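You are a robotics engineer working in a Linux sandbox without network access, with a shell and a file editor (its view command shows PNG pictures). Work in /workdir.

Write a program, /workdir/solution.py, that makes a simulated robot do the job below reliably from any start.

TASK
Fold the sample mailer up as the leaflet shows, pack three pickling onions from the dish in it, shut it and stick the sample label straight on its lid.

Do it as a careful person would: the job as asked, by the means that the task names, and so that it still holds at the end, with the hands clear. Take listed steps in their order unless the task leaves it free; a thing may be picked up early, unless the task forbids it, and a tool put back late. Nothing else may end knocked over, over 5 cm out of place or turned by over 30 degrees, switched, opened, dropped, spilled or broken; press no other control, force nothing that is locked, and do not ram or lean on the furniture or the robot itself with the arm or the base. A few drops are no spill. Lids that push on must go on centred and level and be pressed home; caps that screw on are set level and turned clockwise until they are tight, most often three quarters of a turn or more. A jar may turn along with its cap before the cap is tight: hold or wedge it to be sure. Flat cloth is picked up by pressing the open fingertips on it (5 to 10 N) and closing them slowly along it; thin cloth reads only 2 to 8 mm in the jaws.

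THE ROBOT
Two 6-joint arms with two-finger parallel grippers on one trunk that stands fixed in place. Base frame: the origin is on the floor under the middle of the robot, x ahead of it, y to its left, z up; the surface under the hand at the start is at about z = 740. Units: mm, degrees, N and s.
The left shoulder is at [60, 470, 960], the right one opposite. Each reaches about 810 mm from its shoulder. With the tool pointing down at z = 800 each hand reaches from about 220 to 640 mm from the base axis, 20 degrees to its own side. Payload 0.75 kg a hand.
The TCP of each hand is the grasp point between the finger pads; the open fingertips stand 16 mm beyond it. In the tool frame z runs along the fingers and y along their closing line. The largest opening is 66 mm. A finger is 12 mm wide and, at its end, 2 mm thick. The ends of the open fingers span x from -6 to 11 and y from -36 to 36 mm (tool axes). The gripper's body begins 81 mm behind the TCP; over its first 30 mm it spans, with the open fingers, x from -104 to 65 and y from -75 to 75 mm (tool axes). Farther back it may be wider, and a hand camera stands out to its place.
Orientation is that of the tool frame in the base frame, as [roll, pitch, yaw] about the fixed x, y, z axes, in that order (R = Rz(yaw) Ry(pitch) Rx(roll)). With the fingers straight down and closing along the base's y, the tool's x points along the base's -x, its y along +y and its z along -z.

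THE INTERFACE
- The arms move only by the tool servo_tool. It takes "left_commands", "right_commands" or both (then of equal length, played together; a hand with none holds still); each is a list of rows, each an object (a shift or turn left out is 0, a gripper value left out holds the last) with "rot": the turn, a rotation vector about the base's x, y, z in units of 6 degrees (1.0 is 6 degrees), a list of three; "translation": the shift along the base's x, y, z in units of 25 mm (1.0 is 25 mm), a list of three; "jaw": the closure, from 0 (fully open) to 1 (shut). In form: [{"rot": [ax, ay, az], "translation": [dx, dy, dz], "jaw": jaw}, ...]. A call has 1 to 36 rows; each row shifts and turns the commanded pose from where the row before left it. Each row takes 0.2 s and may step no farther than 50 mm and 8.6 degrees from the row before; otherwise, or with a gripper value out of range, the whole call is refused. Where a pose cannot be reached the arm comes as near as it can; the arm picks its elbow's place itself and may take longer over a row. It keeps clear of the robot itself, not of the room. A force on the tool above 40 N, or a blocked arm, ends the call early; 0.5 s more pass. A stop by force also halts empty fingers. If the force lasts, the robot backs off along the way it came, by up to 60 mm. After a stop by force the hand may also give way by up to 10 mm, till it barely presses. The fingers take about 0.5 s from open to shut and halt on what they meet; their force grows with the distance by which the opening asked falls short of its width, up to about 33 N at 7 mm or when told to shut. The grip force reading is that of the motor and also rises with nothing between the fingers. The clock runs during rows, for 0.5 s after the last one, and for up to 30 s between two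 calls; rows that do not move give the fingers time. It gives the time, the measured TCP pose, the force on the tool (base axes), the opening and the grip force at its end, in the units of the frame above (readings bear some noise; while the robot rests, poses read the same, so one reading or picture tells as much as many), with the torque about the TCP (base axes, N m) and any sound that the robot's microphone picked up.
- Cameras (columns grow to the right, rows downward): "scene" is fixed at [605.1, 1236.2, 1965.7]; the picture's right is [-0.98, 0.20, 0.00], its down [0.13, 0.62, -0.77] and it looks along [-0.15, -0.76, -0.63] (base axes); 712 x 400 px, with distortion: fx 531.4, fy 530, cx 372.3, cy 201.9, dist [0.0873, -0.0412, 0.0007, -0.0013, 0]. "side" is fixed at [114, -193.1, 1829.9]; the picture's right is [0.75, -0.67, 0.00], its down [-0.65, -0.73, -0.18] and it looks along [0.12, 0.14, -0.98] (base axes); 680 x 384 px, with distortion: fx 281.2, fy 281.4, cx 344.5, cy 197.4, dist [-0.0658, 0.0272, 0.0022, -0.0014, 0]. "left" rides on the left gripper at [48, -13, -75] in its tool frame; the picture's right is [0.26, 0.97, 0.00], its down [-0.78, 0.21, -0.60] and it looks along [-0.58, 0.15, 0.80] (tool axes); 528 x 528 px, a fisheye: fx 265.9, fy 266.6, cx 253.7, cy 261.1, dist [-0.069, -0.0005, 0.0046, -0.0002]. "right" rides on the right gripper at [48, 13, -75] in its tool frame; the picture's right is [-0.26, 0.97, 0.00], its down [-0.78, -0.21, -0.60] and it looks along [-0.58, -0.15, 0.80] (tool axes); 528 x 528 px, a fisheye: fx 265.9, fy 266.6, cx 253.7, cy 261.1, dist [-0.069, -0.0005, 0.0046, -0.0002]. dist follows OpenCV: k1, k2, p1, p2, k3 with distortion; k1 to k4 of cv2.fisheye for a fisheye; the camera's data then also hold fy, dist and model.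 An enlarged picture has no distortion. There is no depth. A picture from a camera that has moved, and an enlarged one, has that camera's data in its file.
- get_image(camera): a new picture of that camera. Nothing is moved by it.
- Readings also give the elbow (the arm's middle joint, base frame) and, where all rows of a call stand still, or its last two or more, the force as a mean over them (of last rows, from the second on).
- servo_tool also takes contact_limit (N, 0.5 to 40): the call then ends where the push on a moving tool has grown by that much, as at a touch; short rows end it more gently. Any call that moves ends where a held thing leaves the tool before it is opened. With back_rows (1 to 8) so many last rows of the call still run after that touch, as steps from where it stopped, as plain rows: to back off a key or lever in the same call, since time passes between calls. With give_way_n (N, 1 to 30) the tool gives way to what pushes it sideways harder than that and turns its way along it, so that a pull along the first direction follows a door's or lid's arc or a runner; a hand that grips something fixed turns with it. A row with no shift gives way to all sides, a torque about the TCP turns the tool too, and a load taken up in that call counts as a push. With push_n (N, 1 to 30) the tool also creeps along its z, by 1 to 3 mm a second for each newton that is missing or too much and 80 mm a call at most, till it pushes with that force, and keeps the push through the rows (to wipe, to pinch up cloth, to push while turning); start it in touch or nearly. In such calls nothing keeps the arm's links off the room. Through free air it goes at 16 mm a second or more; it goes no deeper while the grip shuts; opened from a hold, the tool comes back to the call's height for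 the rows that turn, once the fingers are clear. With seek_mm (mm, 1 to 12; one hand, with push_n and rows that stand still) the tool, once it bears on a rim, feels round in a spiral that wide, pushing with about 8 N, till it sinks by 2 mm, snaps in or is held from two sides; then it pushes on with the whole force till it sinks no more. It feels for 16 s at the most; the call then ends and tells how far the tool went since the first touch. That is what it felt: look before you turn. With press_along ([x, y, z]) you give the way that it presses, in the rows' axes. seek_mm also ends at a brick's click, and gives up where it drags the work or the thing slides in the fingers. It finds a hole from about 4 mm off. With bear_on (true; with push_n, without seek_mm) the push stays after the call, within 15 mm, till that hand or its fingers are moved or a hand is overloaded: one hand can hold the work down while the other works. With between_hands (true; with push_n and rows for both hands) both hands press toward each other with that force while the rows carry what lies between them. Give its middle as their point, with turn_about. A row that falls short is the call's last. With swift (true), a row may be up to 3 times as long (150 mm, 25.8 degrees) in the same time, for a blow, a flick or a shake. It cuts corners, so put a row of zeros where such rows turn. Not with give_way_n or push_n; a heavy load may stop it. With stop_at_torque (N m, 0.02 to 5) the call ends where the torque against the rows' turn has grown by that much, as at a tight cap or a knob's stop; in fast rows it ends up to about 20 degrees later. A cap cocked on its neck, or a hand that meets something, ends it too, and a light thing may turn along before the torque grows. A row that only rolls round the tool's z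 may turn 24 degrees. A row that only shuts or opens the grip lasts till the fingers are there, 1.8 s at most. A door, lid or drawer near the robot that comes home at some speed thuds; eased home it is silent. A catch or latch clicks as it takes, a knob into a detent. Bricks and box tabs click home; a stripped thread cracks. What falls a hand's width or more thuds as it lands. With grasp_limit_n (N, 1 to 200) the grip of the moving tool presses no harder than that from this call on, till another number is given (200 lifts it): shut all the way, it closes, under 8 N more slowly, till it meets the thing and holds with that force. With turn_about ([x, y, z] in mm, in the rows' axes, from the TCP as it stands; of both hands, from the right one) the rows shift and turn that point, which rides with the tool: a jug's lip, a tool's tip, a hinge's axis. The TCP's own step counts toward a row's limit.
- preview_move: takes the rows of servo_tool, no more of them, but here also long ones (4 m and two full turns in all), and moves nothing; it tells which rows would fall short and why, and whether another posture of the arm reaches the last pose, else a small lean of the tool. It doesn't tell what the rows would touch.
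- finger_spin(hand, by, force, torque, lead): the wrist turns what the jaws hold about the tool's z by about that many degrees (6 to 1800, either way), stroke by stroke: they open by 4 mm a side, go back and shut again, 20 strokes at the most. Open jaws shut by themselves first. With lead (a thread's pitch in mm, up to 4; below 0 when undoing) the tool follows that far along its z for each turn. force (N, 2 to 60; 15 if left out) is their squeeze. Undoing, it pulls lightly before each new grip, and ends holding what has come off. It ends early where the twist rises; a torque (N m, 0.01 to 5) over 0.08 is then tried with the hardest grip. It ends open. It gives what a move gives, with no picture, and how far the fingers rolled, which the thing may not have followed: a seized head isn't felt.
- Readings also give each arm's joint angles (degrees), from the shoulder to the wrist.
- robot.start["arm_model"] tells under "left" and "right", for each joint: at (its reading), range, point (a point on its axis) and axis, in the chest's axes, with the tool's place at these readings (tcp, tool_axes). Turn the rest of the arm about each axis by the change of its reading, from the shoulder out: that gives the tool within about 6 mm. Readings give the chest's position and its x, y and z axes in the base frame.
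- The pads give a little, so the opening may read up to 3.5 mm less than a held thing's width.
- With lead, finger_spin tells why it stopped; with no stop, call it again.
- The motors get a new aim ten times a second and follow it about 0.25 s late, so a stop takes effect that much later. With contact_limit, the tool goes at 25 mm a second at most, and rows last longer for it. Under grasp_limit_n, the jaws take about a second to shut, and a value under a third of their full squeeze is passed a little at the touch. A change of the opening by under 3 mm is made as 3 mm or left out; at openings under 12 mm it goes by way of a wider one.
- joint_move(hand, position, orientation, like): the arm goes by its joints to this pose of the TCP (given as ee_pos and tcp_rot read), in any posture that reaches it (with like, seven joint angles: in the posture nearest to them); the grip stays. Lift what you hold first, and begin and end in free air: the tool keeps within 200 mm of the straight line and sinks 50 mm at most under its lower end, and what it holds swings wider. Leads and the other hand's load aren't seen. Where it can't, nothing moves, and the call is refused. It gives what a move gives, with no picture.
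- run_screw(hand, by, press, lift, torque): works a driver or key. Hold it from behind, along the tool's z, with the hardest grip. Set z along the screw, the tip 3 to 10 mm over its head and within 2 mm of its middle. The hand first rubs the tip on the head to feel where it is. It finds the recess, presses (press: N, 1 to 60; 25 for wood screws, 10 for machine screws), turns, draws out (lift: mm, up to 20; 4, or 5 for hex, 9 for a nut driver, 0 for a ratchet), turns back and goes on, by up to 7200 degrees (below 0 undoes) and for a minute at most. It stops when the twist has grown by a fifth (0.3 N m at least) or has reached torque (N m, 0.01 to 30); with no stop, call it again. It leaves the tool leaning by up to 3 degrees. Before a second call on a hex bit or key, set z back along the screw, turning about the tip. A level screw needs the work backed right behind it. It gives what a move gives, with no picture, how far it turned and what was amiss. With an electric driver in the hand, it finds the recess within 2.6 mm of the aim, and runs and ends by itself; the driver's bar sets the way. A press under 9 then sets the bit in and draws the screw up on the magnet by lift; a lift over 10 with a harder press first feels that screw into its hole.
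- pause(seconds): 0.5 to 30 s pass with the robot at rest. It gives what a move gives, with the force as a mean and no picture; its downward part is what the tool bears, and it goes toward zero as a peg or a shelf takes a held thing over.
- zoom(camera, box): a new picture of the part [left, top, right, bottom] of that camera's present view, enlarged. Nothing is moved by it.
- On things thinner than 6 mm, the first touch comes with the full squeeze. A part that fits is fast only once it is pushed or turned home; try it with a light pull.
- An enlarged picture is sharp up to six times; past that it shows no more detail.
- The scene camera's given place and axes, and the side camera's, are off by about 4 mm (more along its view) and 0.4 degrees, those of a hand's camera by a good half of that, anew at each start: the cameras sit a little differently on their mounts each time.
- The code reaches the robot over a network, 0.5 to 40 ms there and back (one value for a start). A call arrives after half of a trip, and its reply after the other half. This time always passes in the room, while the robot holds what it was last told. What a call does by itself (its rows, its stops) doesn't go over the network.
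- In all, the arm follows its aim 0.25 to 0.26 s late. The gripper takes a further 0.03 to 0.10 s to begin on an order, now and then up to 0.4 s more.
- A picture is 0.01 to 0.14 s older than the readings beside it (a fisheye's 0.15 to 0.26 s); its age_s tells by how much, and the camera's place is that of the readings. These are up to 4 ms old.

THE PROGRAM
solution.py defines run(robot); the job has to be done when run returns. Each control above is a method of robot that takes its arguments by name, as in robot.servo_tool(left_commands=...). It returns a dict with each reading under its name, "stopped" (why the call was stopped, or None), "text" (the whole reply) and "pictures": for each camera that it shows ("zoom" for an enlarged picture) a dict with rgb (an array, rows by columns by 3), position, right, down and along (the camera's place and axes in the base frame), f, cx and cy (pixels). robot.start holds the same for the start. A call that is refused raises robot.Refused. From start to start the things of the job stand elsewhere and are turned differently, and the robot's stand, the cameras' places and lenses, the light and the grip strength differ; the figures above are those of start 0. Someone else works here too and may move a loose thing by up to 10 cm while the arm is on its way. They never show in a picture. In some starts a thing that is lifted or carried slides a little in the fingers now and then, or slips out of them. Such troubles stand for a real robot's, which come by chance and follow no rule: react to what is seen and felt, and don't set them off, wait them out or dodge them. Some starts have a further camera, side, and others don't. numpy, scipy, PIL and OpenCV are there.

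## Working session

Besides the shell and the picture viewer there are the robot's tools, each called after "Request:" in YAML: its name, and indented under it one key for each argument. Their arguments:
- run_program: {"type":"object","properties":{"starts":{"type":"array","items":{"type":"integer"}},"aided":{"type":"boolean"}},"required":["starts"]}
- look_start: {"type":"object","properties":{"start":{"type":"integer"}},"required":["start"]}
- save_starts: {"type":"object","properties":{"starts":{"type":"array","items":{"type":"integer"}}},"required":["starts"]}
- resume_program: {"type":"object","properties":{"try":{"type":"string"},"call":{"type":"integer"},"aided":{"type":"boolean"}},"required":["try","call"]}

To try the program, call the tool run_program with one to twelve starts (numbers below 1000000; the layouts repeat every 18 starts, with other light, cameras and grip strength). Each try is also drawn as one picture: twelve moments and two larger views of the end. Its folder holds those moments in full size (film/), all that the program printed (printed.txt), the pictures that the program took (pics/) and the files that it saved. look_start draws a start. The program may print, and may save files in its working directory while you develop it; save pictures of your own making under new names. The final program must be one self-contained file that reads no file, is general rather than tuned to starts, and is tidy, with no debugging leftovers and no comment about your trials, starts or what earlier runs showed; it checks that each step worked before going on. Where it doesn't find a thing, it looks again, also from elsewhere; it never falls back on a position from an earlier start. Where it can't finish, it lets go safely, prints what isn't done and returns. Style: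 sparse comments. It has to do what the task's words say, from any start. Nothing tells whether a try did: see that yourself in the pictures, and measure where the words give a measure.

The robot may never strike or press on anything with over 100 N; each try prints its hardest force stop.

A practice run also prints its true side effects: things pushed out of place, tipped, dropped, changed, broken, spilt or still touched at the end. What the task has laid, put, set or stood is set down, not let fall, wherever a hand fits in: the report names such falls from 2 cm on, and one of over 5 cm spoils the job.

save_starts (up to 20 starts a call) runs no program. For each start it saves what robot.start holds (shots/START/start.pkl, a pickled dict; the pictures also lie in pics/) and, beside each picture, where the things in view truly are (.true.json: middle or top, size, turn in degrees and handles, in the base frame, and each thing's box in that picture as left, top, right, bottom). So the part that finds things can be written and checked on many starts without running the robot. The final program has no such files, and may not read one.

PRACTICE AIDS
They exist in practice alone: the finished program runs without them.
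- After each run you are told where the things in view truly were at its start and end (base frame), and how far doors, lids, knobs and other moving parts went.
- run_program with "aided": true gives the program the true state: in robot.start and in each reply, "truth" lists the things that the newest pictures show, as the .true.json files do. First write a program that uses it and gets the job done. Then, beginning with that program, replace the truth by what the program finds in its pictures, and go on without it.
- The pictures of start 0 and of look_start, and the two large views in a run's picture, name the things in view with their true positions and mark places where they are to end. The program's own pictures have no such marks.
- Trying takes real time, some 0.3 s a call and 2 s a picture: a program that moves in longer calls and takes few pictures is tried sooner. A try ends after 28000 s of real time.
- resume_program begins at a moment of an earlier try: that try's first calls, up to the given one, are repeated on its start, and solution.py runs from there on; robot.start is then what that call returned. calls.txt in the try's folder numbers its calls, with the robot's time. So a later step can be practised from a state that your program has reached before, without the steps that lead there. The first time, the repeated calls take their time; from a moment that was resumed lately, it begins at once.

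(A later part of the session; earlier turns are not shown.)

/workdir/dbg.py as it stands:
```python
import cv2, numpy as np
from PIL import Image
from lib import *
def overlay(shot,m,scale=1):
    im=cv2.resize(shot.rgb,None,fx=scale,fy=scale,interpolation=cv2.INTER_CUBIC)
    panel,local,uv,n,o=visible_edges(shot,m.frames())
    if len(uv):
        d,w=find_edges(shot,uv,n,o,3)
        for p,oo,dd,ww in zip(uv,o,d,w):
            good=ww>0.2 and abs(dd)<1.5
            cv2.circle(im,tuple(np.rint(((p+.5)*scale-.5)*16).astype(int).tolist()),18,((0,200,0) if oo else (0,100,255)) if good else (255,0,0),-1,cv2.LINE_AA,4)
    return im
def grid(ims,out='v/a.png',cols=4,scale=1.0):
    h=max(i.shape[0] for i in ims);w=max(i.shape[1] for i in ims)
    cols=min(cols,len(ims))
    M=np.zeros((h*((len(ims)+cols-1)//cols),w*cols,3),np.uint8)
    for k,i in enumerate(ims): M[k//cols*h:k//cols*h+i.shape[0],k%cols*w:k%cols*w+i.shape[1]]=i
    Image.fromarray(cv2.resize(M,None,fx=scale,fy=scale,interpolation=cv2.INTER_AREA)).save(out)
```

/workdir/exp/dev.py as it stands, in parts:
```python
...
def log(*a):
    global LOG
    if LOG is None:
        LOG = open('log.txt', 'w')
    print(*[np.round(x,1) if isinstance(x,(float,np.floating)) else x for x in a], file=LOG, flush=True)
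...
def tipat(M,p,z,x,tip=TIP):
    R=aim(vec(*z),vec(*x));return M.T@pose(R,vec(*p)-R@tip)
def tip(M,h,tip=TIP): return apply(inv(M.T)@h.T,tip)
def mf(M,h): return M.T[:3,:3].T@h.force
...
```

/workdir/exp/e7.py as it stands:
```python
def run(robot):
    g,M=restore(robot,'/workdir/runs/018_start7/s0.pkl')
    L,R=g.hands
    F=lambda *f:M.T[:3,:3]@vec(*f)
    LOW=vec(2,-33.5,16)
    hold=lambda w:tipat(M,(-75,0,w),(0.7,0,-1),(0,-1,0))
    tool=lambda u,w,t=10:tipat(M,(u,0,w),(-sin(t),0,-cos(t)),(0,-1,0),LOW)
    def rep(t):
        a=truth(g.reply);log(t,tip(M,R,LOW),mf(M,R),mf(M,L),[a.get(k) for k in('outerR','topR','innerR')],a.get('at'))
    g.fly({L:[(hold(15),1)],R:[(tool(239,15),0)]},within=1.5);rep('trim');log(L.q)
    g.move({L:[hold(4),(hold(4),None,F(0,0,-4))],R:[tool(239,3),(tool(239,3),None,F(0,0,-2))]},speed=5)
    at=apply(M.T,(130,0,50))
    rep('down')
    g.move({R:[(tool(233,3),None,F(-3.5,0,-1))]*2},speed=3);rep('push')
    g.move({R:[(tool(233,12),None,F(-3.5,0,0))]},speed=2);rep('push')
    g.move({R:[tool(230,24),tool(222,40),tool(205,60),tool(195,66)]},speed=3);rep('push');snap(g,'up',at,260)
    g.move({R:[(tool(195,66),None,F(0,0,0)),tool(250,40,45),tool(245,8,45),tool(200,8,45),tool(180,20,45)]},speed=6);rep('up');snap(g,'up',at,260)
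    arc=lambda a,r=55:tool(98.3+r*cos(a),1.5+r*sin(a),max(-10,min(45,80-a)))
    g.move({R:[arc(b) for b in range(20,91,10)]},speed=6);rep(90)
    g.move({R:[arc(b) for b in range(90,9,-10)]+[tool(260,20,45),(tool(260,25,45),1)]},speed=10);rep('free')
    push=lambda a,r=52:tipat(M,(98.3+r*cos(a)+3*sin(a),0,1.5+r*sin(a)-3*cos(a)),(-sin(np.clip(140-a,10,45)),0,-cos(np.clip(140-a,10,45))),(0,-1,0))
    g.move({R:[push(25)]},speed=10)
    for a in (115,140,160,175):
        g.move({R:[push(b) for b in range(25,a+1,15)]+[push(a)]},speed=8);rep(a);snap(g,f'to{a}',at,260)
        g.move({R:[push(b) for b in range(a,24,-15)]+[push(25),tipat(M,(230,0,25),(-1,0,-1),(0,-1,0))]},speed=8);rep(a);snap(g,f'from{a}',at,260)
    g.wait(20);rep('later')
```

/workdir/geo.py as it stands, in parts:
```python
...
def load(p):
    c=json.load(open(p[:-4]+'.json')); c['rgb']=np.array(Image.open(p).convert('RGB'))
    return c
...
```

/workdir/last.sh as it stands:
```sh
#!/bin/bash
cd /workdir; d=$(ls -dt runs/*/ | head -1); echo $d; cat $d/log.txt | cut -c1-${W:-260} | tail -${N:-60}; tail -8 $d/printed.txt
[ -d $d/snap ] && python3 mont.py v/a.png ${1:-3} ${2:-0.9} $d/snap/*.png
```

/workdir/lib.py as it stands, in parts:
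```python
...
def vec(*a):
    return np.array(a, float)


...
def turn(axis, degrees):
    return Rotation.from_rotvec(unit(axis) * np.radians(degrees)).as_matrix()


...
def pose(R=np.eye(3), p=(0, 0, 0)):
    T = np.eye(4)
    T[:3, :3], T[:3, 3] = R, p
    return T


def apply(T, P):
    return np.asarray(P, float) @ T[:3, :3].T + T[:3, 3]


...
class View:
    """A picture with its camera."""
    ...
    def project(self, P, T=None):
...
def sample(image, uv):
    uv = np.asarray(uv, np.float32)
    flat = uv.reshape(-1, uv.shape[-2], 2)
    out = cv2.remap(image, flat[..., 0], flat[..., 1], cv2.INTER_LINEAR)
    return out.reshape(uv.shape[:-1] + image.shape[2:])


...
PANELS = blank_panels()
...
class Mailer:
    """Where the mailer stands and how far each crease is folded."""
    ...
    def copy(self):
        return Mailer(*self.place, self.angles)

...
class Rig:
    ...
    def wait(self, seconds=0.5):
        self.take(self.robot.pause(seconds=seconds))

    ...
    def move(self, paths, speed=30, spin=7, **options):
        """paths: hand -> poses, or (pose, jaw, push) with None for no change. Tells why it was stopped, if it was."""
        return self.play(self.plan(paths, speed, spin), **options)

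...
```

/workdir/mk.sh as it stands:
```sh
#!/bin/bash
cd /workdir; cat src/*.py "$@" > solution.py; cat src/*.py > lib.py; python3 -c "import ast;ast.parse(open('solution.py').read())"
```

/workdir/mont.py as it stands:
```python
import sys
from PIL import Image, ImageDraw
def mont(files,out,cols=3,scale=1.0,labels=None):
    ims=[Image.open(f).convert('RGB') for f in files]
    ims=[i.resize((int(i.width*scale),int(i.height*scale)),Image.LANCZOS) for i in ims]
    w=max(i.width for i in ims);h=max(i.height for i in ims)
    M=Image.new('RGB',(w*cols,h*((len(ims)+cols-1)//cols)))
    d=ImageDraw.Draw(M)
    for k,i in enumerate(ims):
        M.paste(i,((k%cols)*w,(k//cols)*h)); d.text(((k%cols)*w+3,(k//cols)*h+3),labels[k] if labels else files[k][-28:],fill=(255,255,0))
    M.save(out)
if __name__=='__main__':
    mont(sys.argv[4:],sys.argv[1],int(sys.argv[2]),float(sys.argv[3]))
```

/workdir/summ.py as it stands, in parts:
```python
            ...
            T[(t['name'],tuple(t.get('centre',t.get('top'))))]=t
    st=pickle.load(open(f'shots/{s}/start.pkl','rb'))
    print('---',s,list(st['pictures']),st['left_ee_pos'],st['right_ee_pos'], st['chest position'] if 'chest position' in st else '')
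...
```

Request:
resume_program:
  try: "018_start7"
  call: 21
  aided: true

```text
start 7: the program ran to its end; ended at 134 s after 34 calls; force stops 1, the hardest at 40 N; side effects: ship box is still touched; picture: runs/023_start7/film.png
truly, at the start (base frame, mm): sample mailer middle [338.0, -23.0, 741.0], turned -60.0 degrees; pickling onion middle [272.0, 278.0, 764.0], turned -90.0 degrees; sample mailer inside top [341.0, -21.0, 743.0], turned -60.0 degrees; pickling onion middle [348.0, 272.0, 765.0], turned -90.0 degrees; pickling onion middle [424.0, 277.0, 763.0], turned -90.0 degrees; sample label middle [338.0, -425.0, 815.0], turned -69.0 degrees; sample mailer front wall middle [261.0, -67.0, 741.0], turned to 0.0 degrees (shut 90.0, open 0.0); sample mailer right outer wall middle [403.0, -136.0, 741.0], turned to -0.0 degrees (shut 90.0, open 0.0); sample mailer right front ear middle [322.0, -170.0, 741.0], turned to -0.0 degrees (shut 90.0, open 0.0); dish middle [348.0, 277.0, 749.0], turned -90.0 degrees; sample mailer right wall top middle [421.0, -167.0, 741.0], turned to 0.0 degrees (shut 90.0, open 0.0); sample mailer left back ear middle [353.0, 125.0, 741.0], turned to 0.0 degrees (shut 90.0, open 0.0); sample mailer left lid wing middle [435.0, 162.0, 741.0], turned to 0.0 degrees (shut 90.0, open 0.0); sample mailer back wall middle [415.0, 22.0, 741.0], turned to -0.0 degrees (shut 90.0, open 0.0); sample mailer right back ear middle [473.0, -83.0, 741.0], turned to 0.0 degrees (shut 90.0, open 0.0); sample mailer right inner wall middle [439.0, -198.0, 741.0], turned to 0.0 degrees (shut 90.0, open 0.0)
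truly, at the end (base frame, mm): sample mailer middle [342.0, -17.0, 741.0], turned -58.0 degrees; pickling onion middle [272.0, 278.0, 764.0], turned -90.0 degrees; sample mailer inside top [345.0, -15.0, 743.0], turned -58.0 degrees; pickling onion middle [348.0, 272.0, 765.0], turned -90.0 degrees; pickling onion middle [424.0, 277.0, 763.0], turned -90.0 degrees; sample label middle [338.0, -425.0, 815.0], turned -69.0 degrees; sample mailer left outer wall middle [272.0, 94.0, 742.0], turned to 0.4 degrees (shut 90.0, open 0.0); sample mailer left wall top middle [253.0, 124.0, 742.0], turned to -0.1 degrees (shut 90.0, open 0.0); sample mailer left front ear middle [204.0, 37.0, 742.0], turned to 0.0 degrees (shut 90.0, open 0.0); sample mailer left back ear middle [352.0, 131.0, 742.0], turned to 0.3 degrees (shut 90.0, open 0.0); sample mailer left inner wall middle [234.0, 154.0, 742.0], turned to -0.1 degrees (shut 90.0, open 0.0); sample mailer front wall middle [267.0, -65.0, 742.0], turned to 0.0 degrees (shut 90.0, open 0.0); sample mailer back wall middle [417.0, 30.0, 741.0], turned to -0.0 degrees (shut 90.0, open 0.0); sample mailer right wall top middle [399.0, -108.0, 809.0], turned to 17.7 degrees (shut 90.0, open 0.0); sample mailer right outer wall middle [397.0, -105.0, 774.0], turned to 81.2 degrees (shut 90.0, open 0.0); sample mailer right front ear middle [332.0, -166.0, 742.0], turned to 0.2 degrees (shut 90.0, open 0.0)
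truly, parts that move: sample mailer front wall turns from 90 (shut) to 0 (open) degrees: 0 at the start, 0 to 0.1 on the way, 0 at the end; sample mailer right outer wall turns from 90 (shut) to 0 (open) degrees: -0 at the start, -0 to 142.2 on the way, 81.2 at the end; sample mailer right front ear turns from 90 (shut) to 0 (open) degrees: -0 at the start, -0 to 0.3 on the way, 0.2 at the end; sample mailer right wall top turns from 90 (shut) to 0 (open) degrees: 0 at the start, 0 to 27 on the way, 17.7 at the end; sample mailer left back ear turns from 90 (shut) to 0 (open) degrees: 0 at the start, 0 to 0.3 on the way, 0.3 at the end; sample mailer left lid wing turns from 90 (shut) to 0 (open) degrees: 0 at the start, 0 to 0 on the way, 0 at the end; sample mailer back wall turns from 90 (shut) to 0 (open) degrees: -0 at the start, -0 to -0 on the way, -0 at the end; sample mailer right back ear turns from 90 (shut) to 0 (open) degrees: 0 at the start, 0 to 0.3 on the way, 0.3 at the end
```

```bash
cd /workdir; N=14 W=160 ./last.sh 5 0.55
```

```text
runs/023_start7/
push [181.7  -0.7  68. ] [-0.8  4.5 -4.9] [-3.2 -0.6  7.5] [0.1, 17.7, -1.3] (338.0, -23.0, 741.0, -60.0, 0)
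up [181.2   0.1  19.9] [ 2.6 12.  -7.6] [-4.  -1.1  7.3] [6.1, 27.0, 3.6] (338.0, -23.0, 741.0, -60.0, 0)
90 [103.2   1.1  57.2] [  7.3 -10.4   1.4] [-2.8 -0.8  7. ] [87.6, 19.4, 0.8] (338.0, -23.0, 741.0, -60.0, 0)
free [260.3  -1.7  23.6] [ 0.4  4.9 -5.3] [-2.9 -1.3  8.1] [30.1, 14.0, -1.5] (338.0, -23.0, 741.0, -60.0, 0)
115 [113.6   1.3  38.3] [ 1.6  0.1 -4.5] [-2.9 -1.1  7.7] [108.1, 17.7, -0.1] (338.0, -23.0, 741.0, -60.0, 0)
115 [253.9  -2.6   3.7] [-3.3 -8.7  3.9] [-2.7 -1.2  7.6] [53.5, 17.7, -0.1] (338.0, -23.0, 741.0, -60.0, 0)
140 [95.4  2.6 33.9] [  4.8 -10.1   2.8] [-2.1 -1.   8. ] [135.6, 17.7, -0.1] (338.0, -23.0, 741.0, -60.0, 0)
140 [254.4   0.1   3. ] [-3.9 -9.9  4.1] [-2.9 -1.2  7.1] [68.3, 17.7, -0.1] (338.0, -23.0, 741.0, -60.0, 0)
160 [90.7  5.2 29.6] [ 10.  -16.3  21.3] [-3.5 -0.3  7.5] [142.2, 17.7, -0.1] (339.0, -22.0, 741.0, -59.0, 0)
160 [253.6   0.9   2.1] [ -2.9 -10.    3.2] [-3.4 -1.3  8.1] [76.9, 17.7, -0.1] (339.0, -22.0, 741.0, -59.0, 0)
STOP stopped in row 34 (right hand): the force on the tool passed its limit at 40 N (the readings are from after the stop); the commanded pose is now the measur
175 [91.7 11.6 29.3] [-0.8  5.1  3.6] [-2.6  0.9  3.3] [140.6, 17.7, -0.1] (343.0, -18.0, 741.0, -57.0, 0)
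175 [251.    3.3  10.4] [-3.4 -9.2  3.5] [ 0.3 -0.1 -0.2] [81.3, 17.7, None] (342.0, -17.0, 741.0, -58.0, 0)
later [251.5   4.6   9.9] [-0.4 -2.7  1.5] [-0.7  0.8  1.2] [81.2, 17.7, None] (342.0, -17.0, 741.0, -58.0, 0)
```

View /workdir/v/a.png

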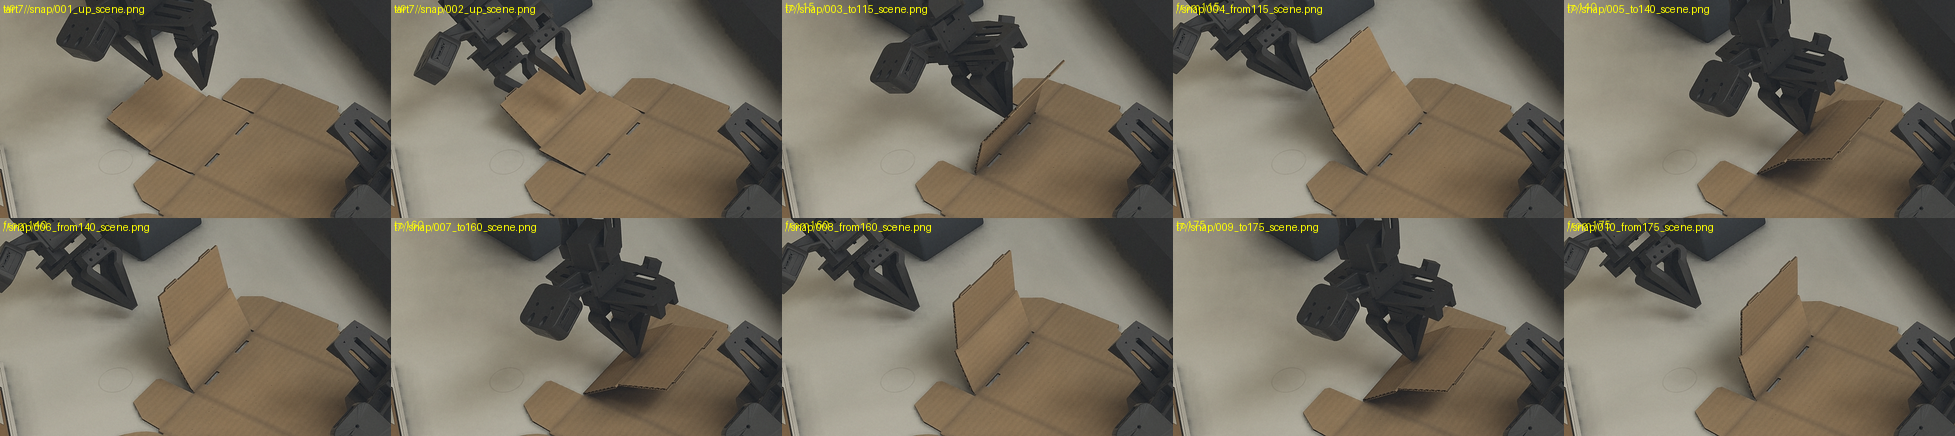

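```bash
cd /workdir
python3 - <<'E'
s=open('exp/e7.py').read()
i=s.index("    for a in (115,140")
s=s[:i]+'''    for a,hold in ((100,0),(100,0),(100,0),(100,10),(100,30),(100,90),(135,0),(135,0),(135,30),(135,90)):
        g.move({R:[push(b) for b in range(25,a+1,15)]+[push(a)]},speed=12)
        for k in range(0,hold,30): g.wait(min(30,hold))
        rep((a,hold))
        g.move({R:[push(b) for b in range(a,24,-15)]+[push(25),tipat(M,(230,0,25),(-1,0,-1),(0,-1,0))]},speed=12);rep('  rel')
    g.wait(30);rep('later')
    g.wait(30);rep('later')
'''
s=s.replace("log(t,tip(M,R,LOW),mf(M,R),mf(M,L),","log(t,mf(M,R),")
open('exp/e7.py','w').write(s)
E
./mk.sh exp/dev.py exp/e7.py
```

```text
(no output)
```

Request:
resume_program:
  try: "018_start7"
  call: 21
  aided: true

```text
start 7: the program ran to its end; ended at 468 s after 47 calls; force stops 0; side effects: ship box is still touched; picture: runs/024_start7/film.png
truly, at the start (base frame, mm): sample mailer middle [338.0, -23.0, 741.0], turned -60.0 degrees; pickling onion middle [272.0, 278.0, 764.0], turned -90.0 degrees; sample mailer inside top [341.0, -21.0, 743.0], turned -60.0 degrees; pickling onion middle [348.0, 272.0, 765.0], turned -90.0 degrees; pickling onion middle [424.0, 277.0, 763.0], turned -90.0 degrees; sample label middle [338.0, -425.0, 815.0], turned -69.0 degrees; sample mailer front wall middle [261.0, -67.0, 741.0], turned to 0.0 degrees (shut 90.0, open 0.0); sample mailer right outer wall middle [403.0, -136.0, 741.0], turned to -0.0 degrees (shut 90.0, open 0.0); sample mailer right front ear middle [322.0, -170.0, 741.0], turned to -0.0 degrees (shut 90.0, open 0.0); dish middle [348.0, 277.0, 749.0], turned -90.0 degrees; sample mailer right wall top middle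 [421.0, -167.0, 741.0], turned to 0.0 degrees (shut 90.0, open 0.0); sample mailer left back ear middle [353.0, 125.0, 741.0], turned to 0.0 degrees (shut 90.0, open 0.0); sample mailer left lid wing middle [435.0, 162.0, 741.0], turned to 0.0 degrees (shut 90.0, open 0.0); sample mailer back wall middle [415.0, 22.0, 741.0], turned to -0.0 degrees (shut 90.0, open 0.0); sample mailer right back ear middle [473.0, -83.0, 741.0], turned to 0.0 degrees (shut 90.0, open 0.0); sample mailer right inner wall middle [439.0, -198.0, 741.0], turned to 0.0 degrees (shut 90.0, open 0.0)
truly, at the end (base frame, mm): sample mailer middle [339.0, -24.0, 741.0], turned -60.0 degrees; pickling onion middle [272.0, 278.0, 764.0], turned -90.0 degrees; sample mailer inside top [342.0, -22.0, 743.0], turned -60.0 degrees; pickling onion middle [348.0, 272.0, 765.0], turned -90.0 degrees; pickling onion middle [424.0, 277.0, 763.0], turned -90.0 degrees; sample label middle [338.0, -425.0, 815.0], turned -69.0 degrees; sample mailer left outer wall middle [273.0, 90.0, 742.0], turned to 0.0 degrees (shut 90.0, open 0.0); sample mailer left wall top middle [255.0, 121.0, 742.0], turned to -0.0 degrees (shut 90.0, open 0.0); sample mailer left front ear middle [203.0, 36.0, 742.0], turned to 0.0 degrees (shut 90.0, open 0.0); sample mailer left back ear middle [354.0, 124.0, 742.0], turned to 0.0 degrees (shut 90.0, open 0.0); sample mailer left inner wall middle [237.0, 151.0, 742.0], turned to -0.0 degrees (shut 90.0, open 0.0); sample mailer front wall middle [262.0, -68.0, 741.0], turned to 0.0 degrees (shut 90.0, open 0.0); sample mailer back wall middle [416.0, 21.0, 741.0], turned to 0.0 degrees (shut 90.0, open 0.0); sample mailer right wall top middle [394.0, -118.0, 809.0],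 turned to 19.0 degrees (shut 90.0, open 0.0); sample mailer right outer wall middle [391.0, -114.0, 774.0], turned to 79.6 degrees (shut 90.0, open 0.0); sample mailer right back ear middle [475.0, -83.0, 742.0], turned to -0.0 degrees (shut 90.0, open 0.0)
truly, parts that move: sample mailer front wall turns from 90 (shut) to 0 (open) degrees: 0 at the start, 0 to 0 on the way, 0 at the end; sample mailer right outer wall turns from 90 (shut) to 0 (open) degrees: -0 at the start, -0 to 134.6 on the way, 79.6 at the end; sample mailer right front ear turns from 90 (shut) to 0 (open) degrees: -0 at the start, -0 to -0 on the way, -0 at the end; sample mailer right wall top turns from 90 (shut) to 0 (open) degrees: 0 at the start, 0 to 27.1 on the way, 19 at the end; sample mailer left back ear turns from 90 (shut) to 0 (open) degrees: 0 at the start, 0 to 0.1 on the way, 0 at the end; sample mailer left lid wing turns from 90 (shut) to 0 (open) degrees: 0 at the start, 0 to 0 on the way, 0 at the end; sample mailer back wall turns from 90 (shut) to 0 (open) degrees: -0 at the start, -0 to -0 on the way, 0 at the end; sample mailer right back ear turns from 90 (shut) to 0 (open) degrees: 0 at the start, 0 to 0 on the way, -0 at the end
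```

```bash
cd /workdir; N=26 W=70 ./last.sh 5 0.55
```

```text
runs/024_start7/
push [-0.6  1.6 -3.7] [0.1, 17.8, -1.3] (338.0, -23.0, 741.0, -60.0, 0
up [ 1.9 11.1 -6.4] [5.9, 27.1, 3.5] (338.0, -23.0, 741.0, -60.0, 0)
90 [  6.7 -10.6   1.9] [88.8, 19.5, 0.8] (338.0, -23.0, 741.0, -60.0, 
free [ 0.4  0.8 -4.8] [30.4, 14.0, -1.5] (338.0, -23.0, 741.0, -60.0, 
(100, 0) [ 1.7  7.7 -5.2] [93.1, 20.0, 1.2] (338.0, -23.0, 741.0, -60.
  rel [-3.7 -9.8  2.9] [45.3, 19.8, 1.2] (338.0, -23.0, 741.0, -60.0, 
(100, 0) [ 0.9  7.7 -5.6] [92.1, 19.7, 1.1] (338.0, -23.0, 741.0, -60.
  rel [ -3.6 -10.1   4.2] [47.2, 19.7, 1.1] (338.0, -23.0, 741.0, -60.
(100, 0) [ 0.6  6.8 -5.7] [93.9, 19.6, 1.1] (338.0, -23.0, 741.0, -60.
  rel [-3.3 -8.2  3.1] [49.1, 19.6, 1.1] (338.0, -23.0, 741.0, -60.0, 
(100, 10) [ 1.3  3.6 -4. ] [93.7, 19.5, 1.1] (338.0, -23.0, 741.0, -60
  rel [ -3.  -10.2   3.1] [52.5, 19.5, 1.1] (338.0, -23.0, 741.0, -60.
(100, 30) [ 1.2  2.4 -2.5] [94.6, 19.5, 1.0] (339.0, -24.0, 741.0, -60
  rel [-3.1 -9.6  3.6] [53.3, 19.4, 1.0] (339.0, -24.0, 741.0, -60.0, 
(100, 90) [ 1.3  0.1 -0.1] [95.1, 19.3, 0.9] (339.0, -24.0, 741.0, -60
  rel [-2.3 -9.3  3.4] [53.7, 19.2, 0.8] (339.0, -24.0, 741.0, -60.0, 
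(135, 0) [ 4.5 -9.6  3.6] [131.4, 19.2, 0.8] (339.0, -24.0, 741.0, -60
  rel [-3.1 -9.4  3.9] [65.3, 19.1, 0.8] (339.0, -24.0, 741.0, -60.0, 
(135, 0) [  4.4 -10.    2.6] [131.4, 19.1, 0.8] (339.0, -24.0, 741.0, 
  rel [-4.  -9.1  3.2] [69.1, 19.1, 0.8] (339.0, -24.0, 741.0, -60.0, 
(135, 30) [ 1.4 -2.   2. ] [134.4, 19.1, 0.8] (339.0, -24.0, 741.0, -6
  rel [-3.2 -9.6  4. ] [79.6, 19.1, 0.8] (339.0, -24.0, 741.0, -60.0, 
(135, 90) [ 1.  -1.   0.7] [134.6, 19.0, 0.7] (339.0, -24.0, 741.0, -6
  rel [-2.8 -9.7  2.9] [79.6, 19.0, None] (339.0, -24.0, 741.0, -60.0,
later [-0.6 -1.4  1.5] [79.6, 19.0, None] (339.0, -24.0, 741.0, -60.0,
later [ 0.1 -1.1 -0.1] [79.6, 19.0, None] (339.0, -24.0, 741.0, -60.0,
```

```bash
cd /workdir
cat > t.py <<'E'
import pickle,numpy as np,json,cv2
from lib import *
import dbg
ims=[]
S=0.42
for s in range(18):
    st=pickle.load(open(f'shots/{s}/start.pkl','rb'))
    cam='side' if 'side' in st['pictures'] else 'scene'
    v=View(st['pictures'][cam])
    gx,gy=np.meshgrid(np.arange(800,50,-1/S),np.arange(560,-560,-1/S),indexing='ij')
    P=np.stack([gx,gy,gx*0+740],-1)
    im=sample(v.rgb,v.project(P)).copy()
    px=lambda p:np.rint(np.stack([(560-p[...,1])*S,(800-p[...,0])*S],-1)).astype(np.int32)
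    th={}
    for c in st['pictures']:
        for t in json.load(open(f'shots/{s}/pics/000_{c}.true.json'))['things']: th.setdefault(t['name'],t)
    m=th['sample mailer'];M=Mailer(*m['centre'][:2],m['yaw'])
    for n,p in PANELS.items():
        cv2.polylines(im,[px(apply(M.T,np.c_[p[3],np.zeros(len(p[3]))]))],True,(255,255,0),1)
    for n in('dish','label feeder','sample label'):
        if n in th:
            t=th[n];z=t.get('size',[80,80,0])
            c=np.array([[1,1],[1,-1],[-1,-1],[-1,1]])*np.array(z[:2])/2
            cv2.polylines(im,[px(apply(pose(turn(Z,t['yaw']),t['centre']),np.c_[c,np.zeros(4)]))],True,(255,0,255),1)
            if n=='label feeder':print(s,t)
    cv2.line(im,tuple(px(vec(175,560)).tolist()),tuple(px(vec(175,-560)).tolist()),(255,0,0),1)
    cv2.line(im,tuple(px(vec(600,560)).tolist()),tuple(px(vec(600,-560)).tolist()),(0,0,255),1)
    cv2.putText(im,f'{s} {cam}',(3,14),0,.5,(255,0,0),1)
    ims.append(im)
dbg.grid(ims,cols=4)
E
python3 t.py
```

```text
(no output)
```

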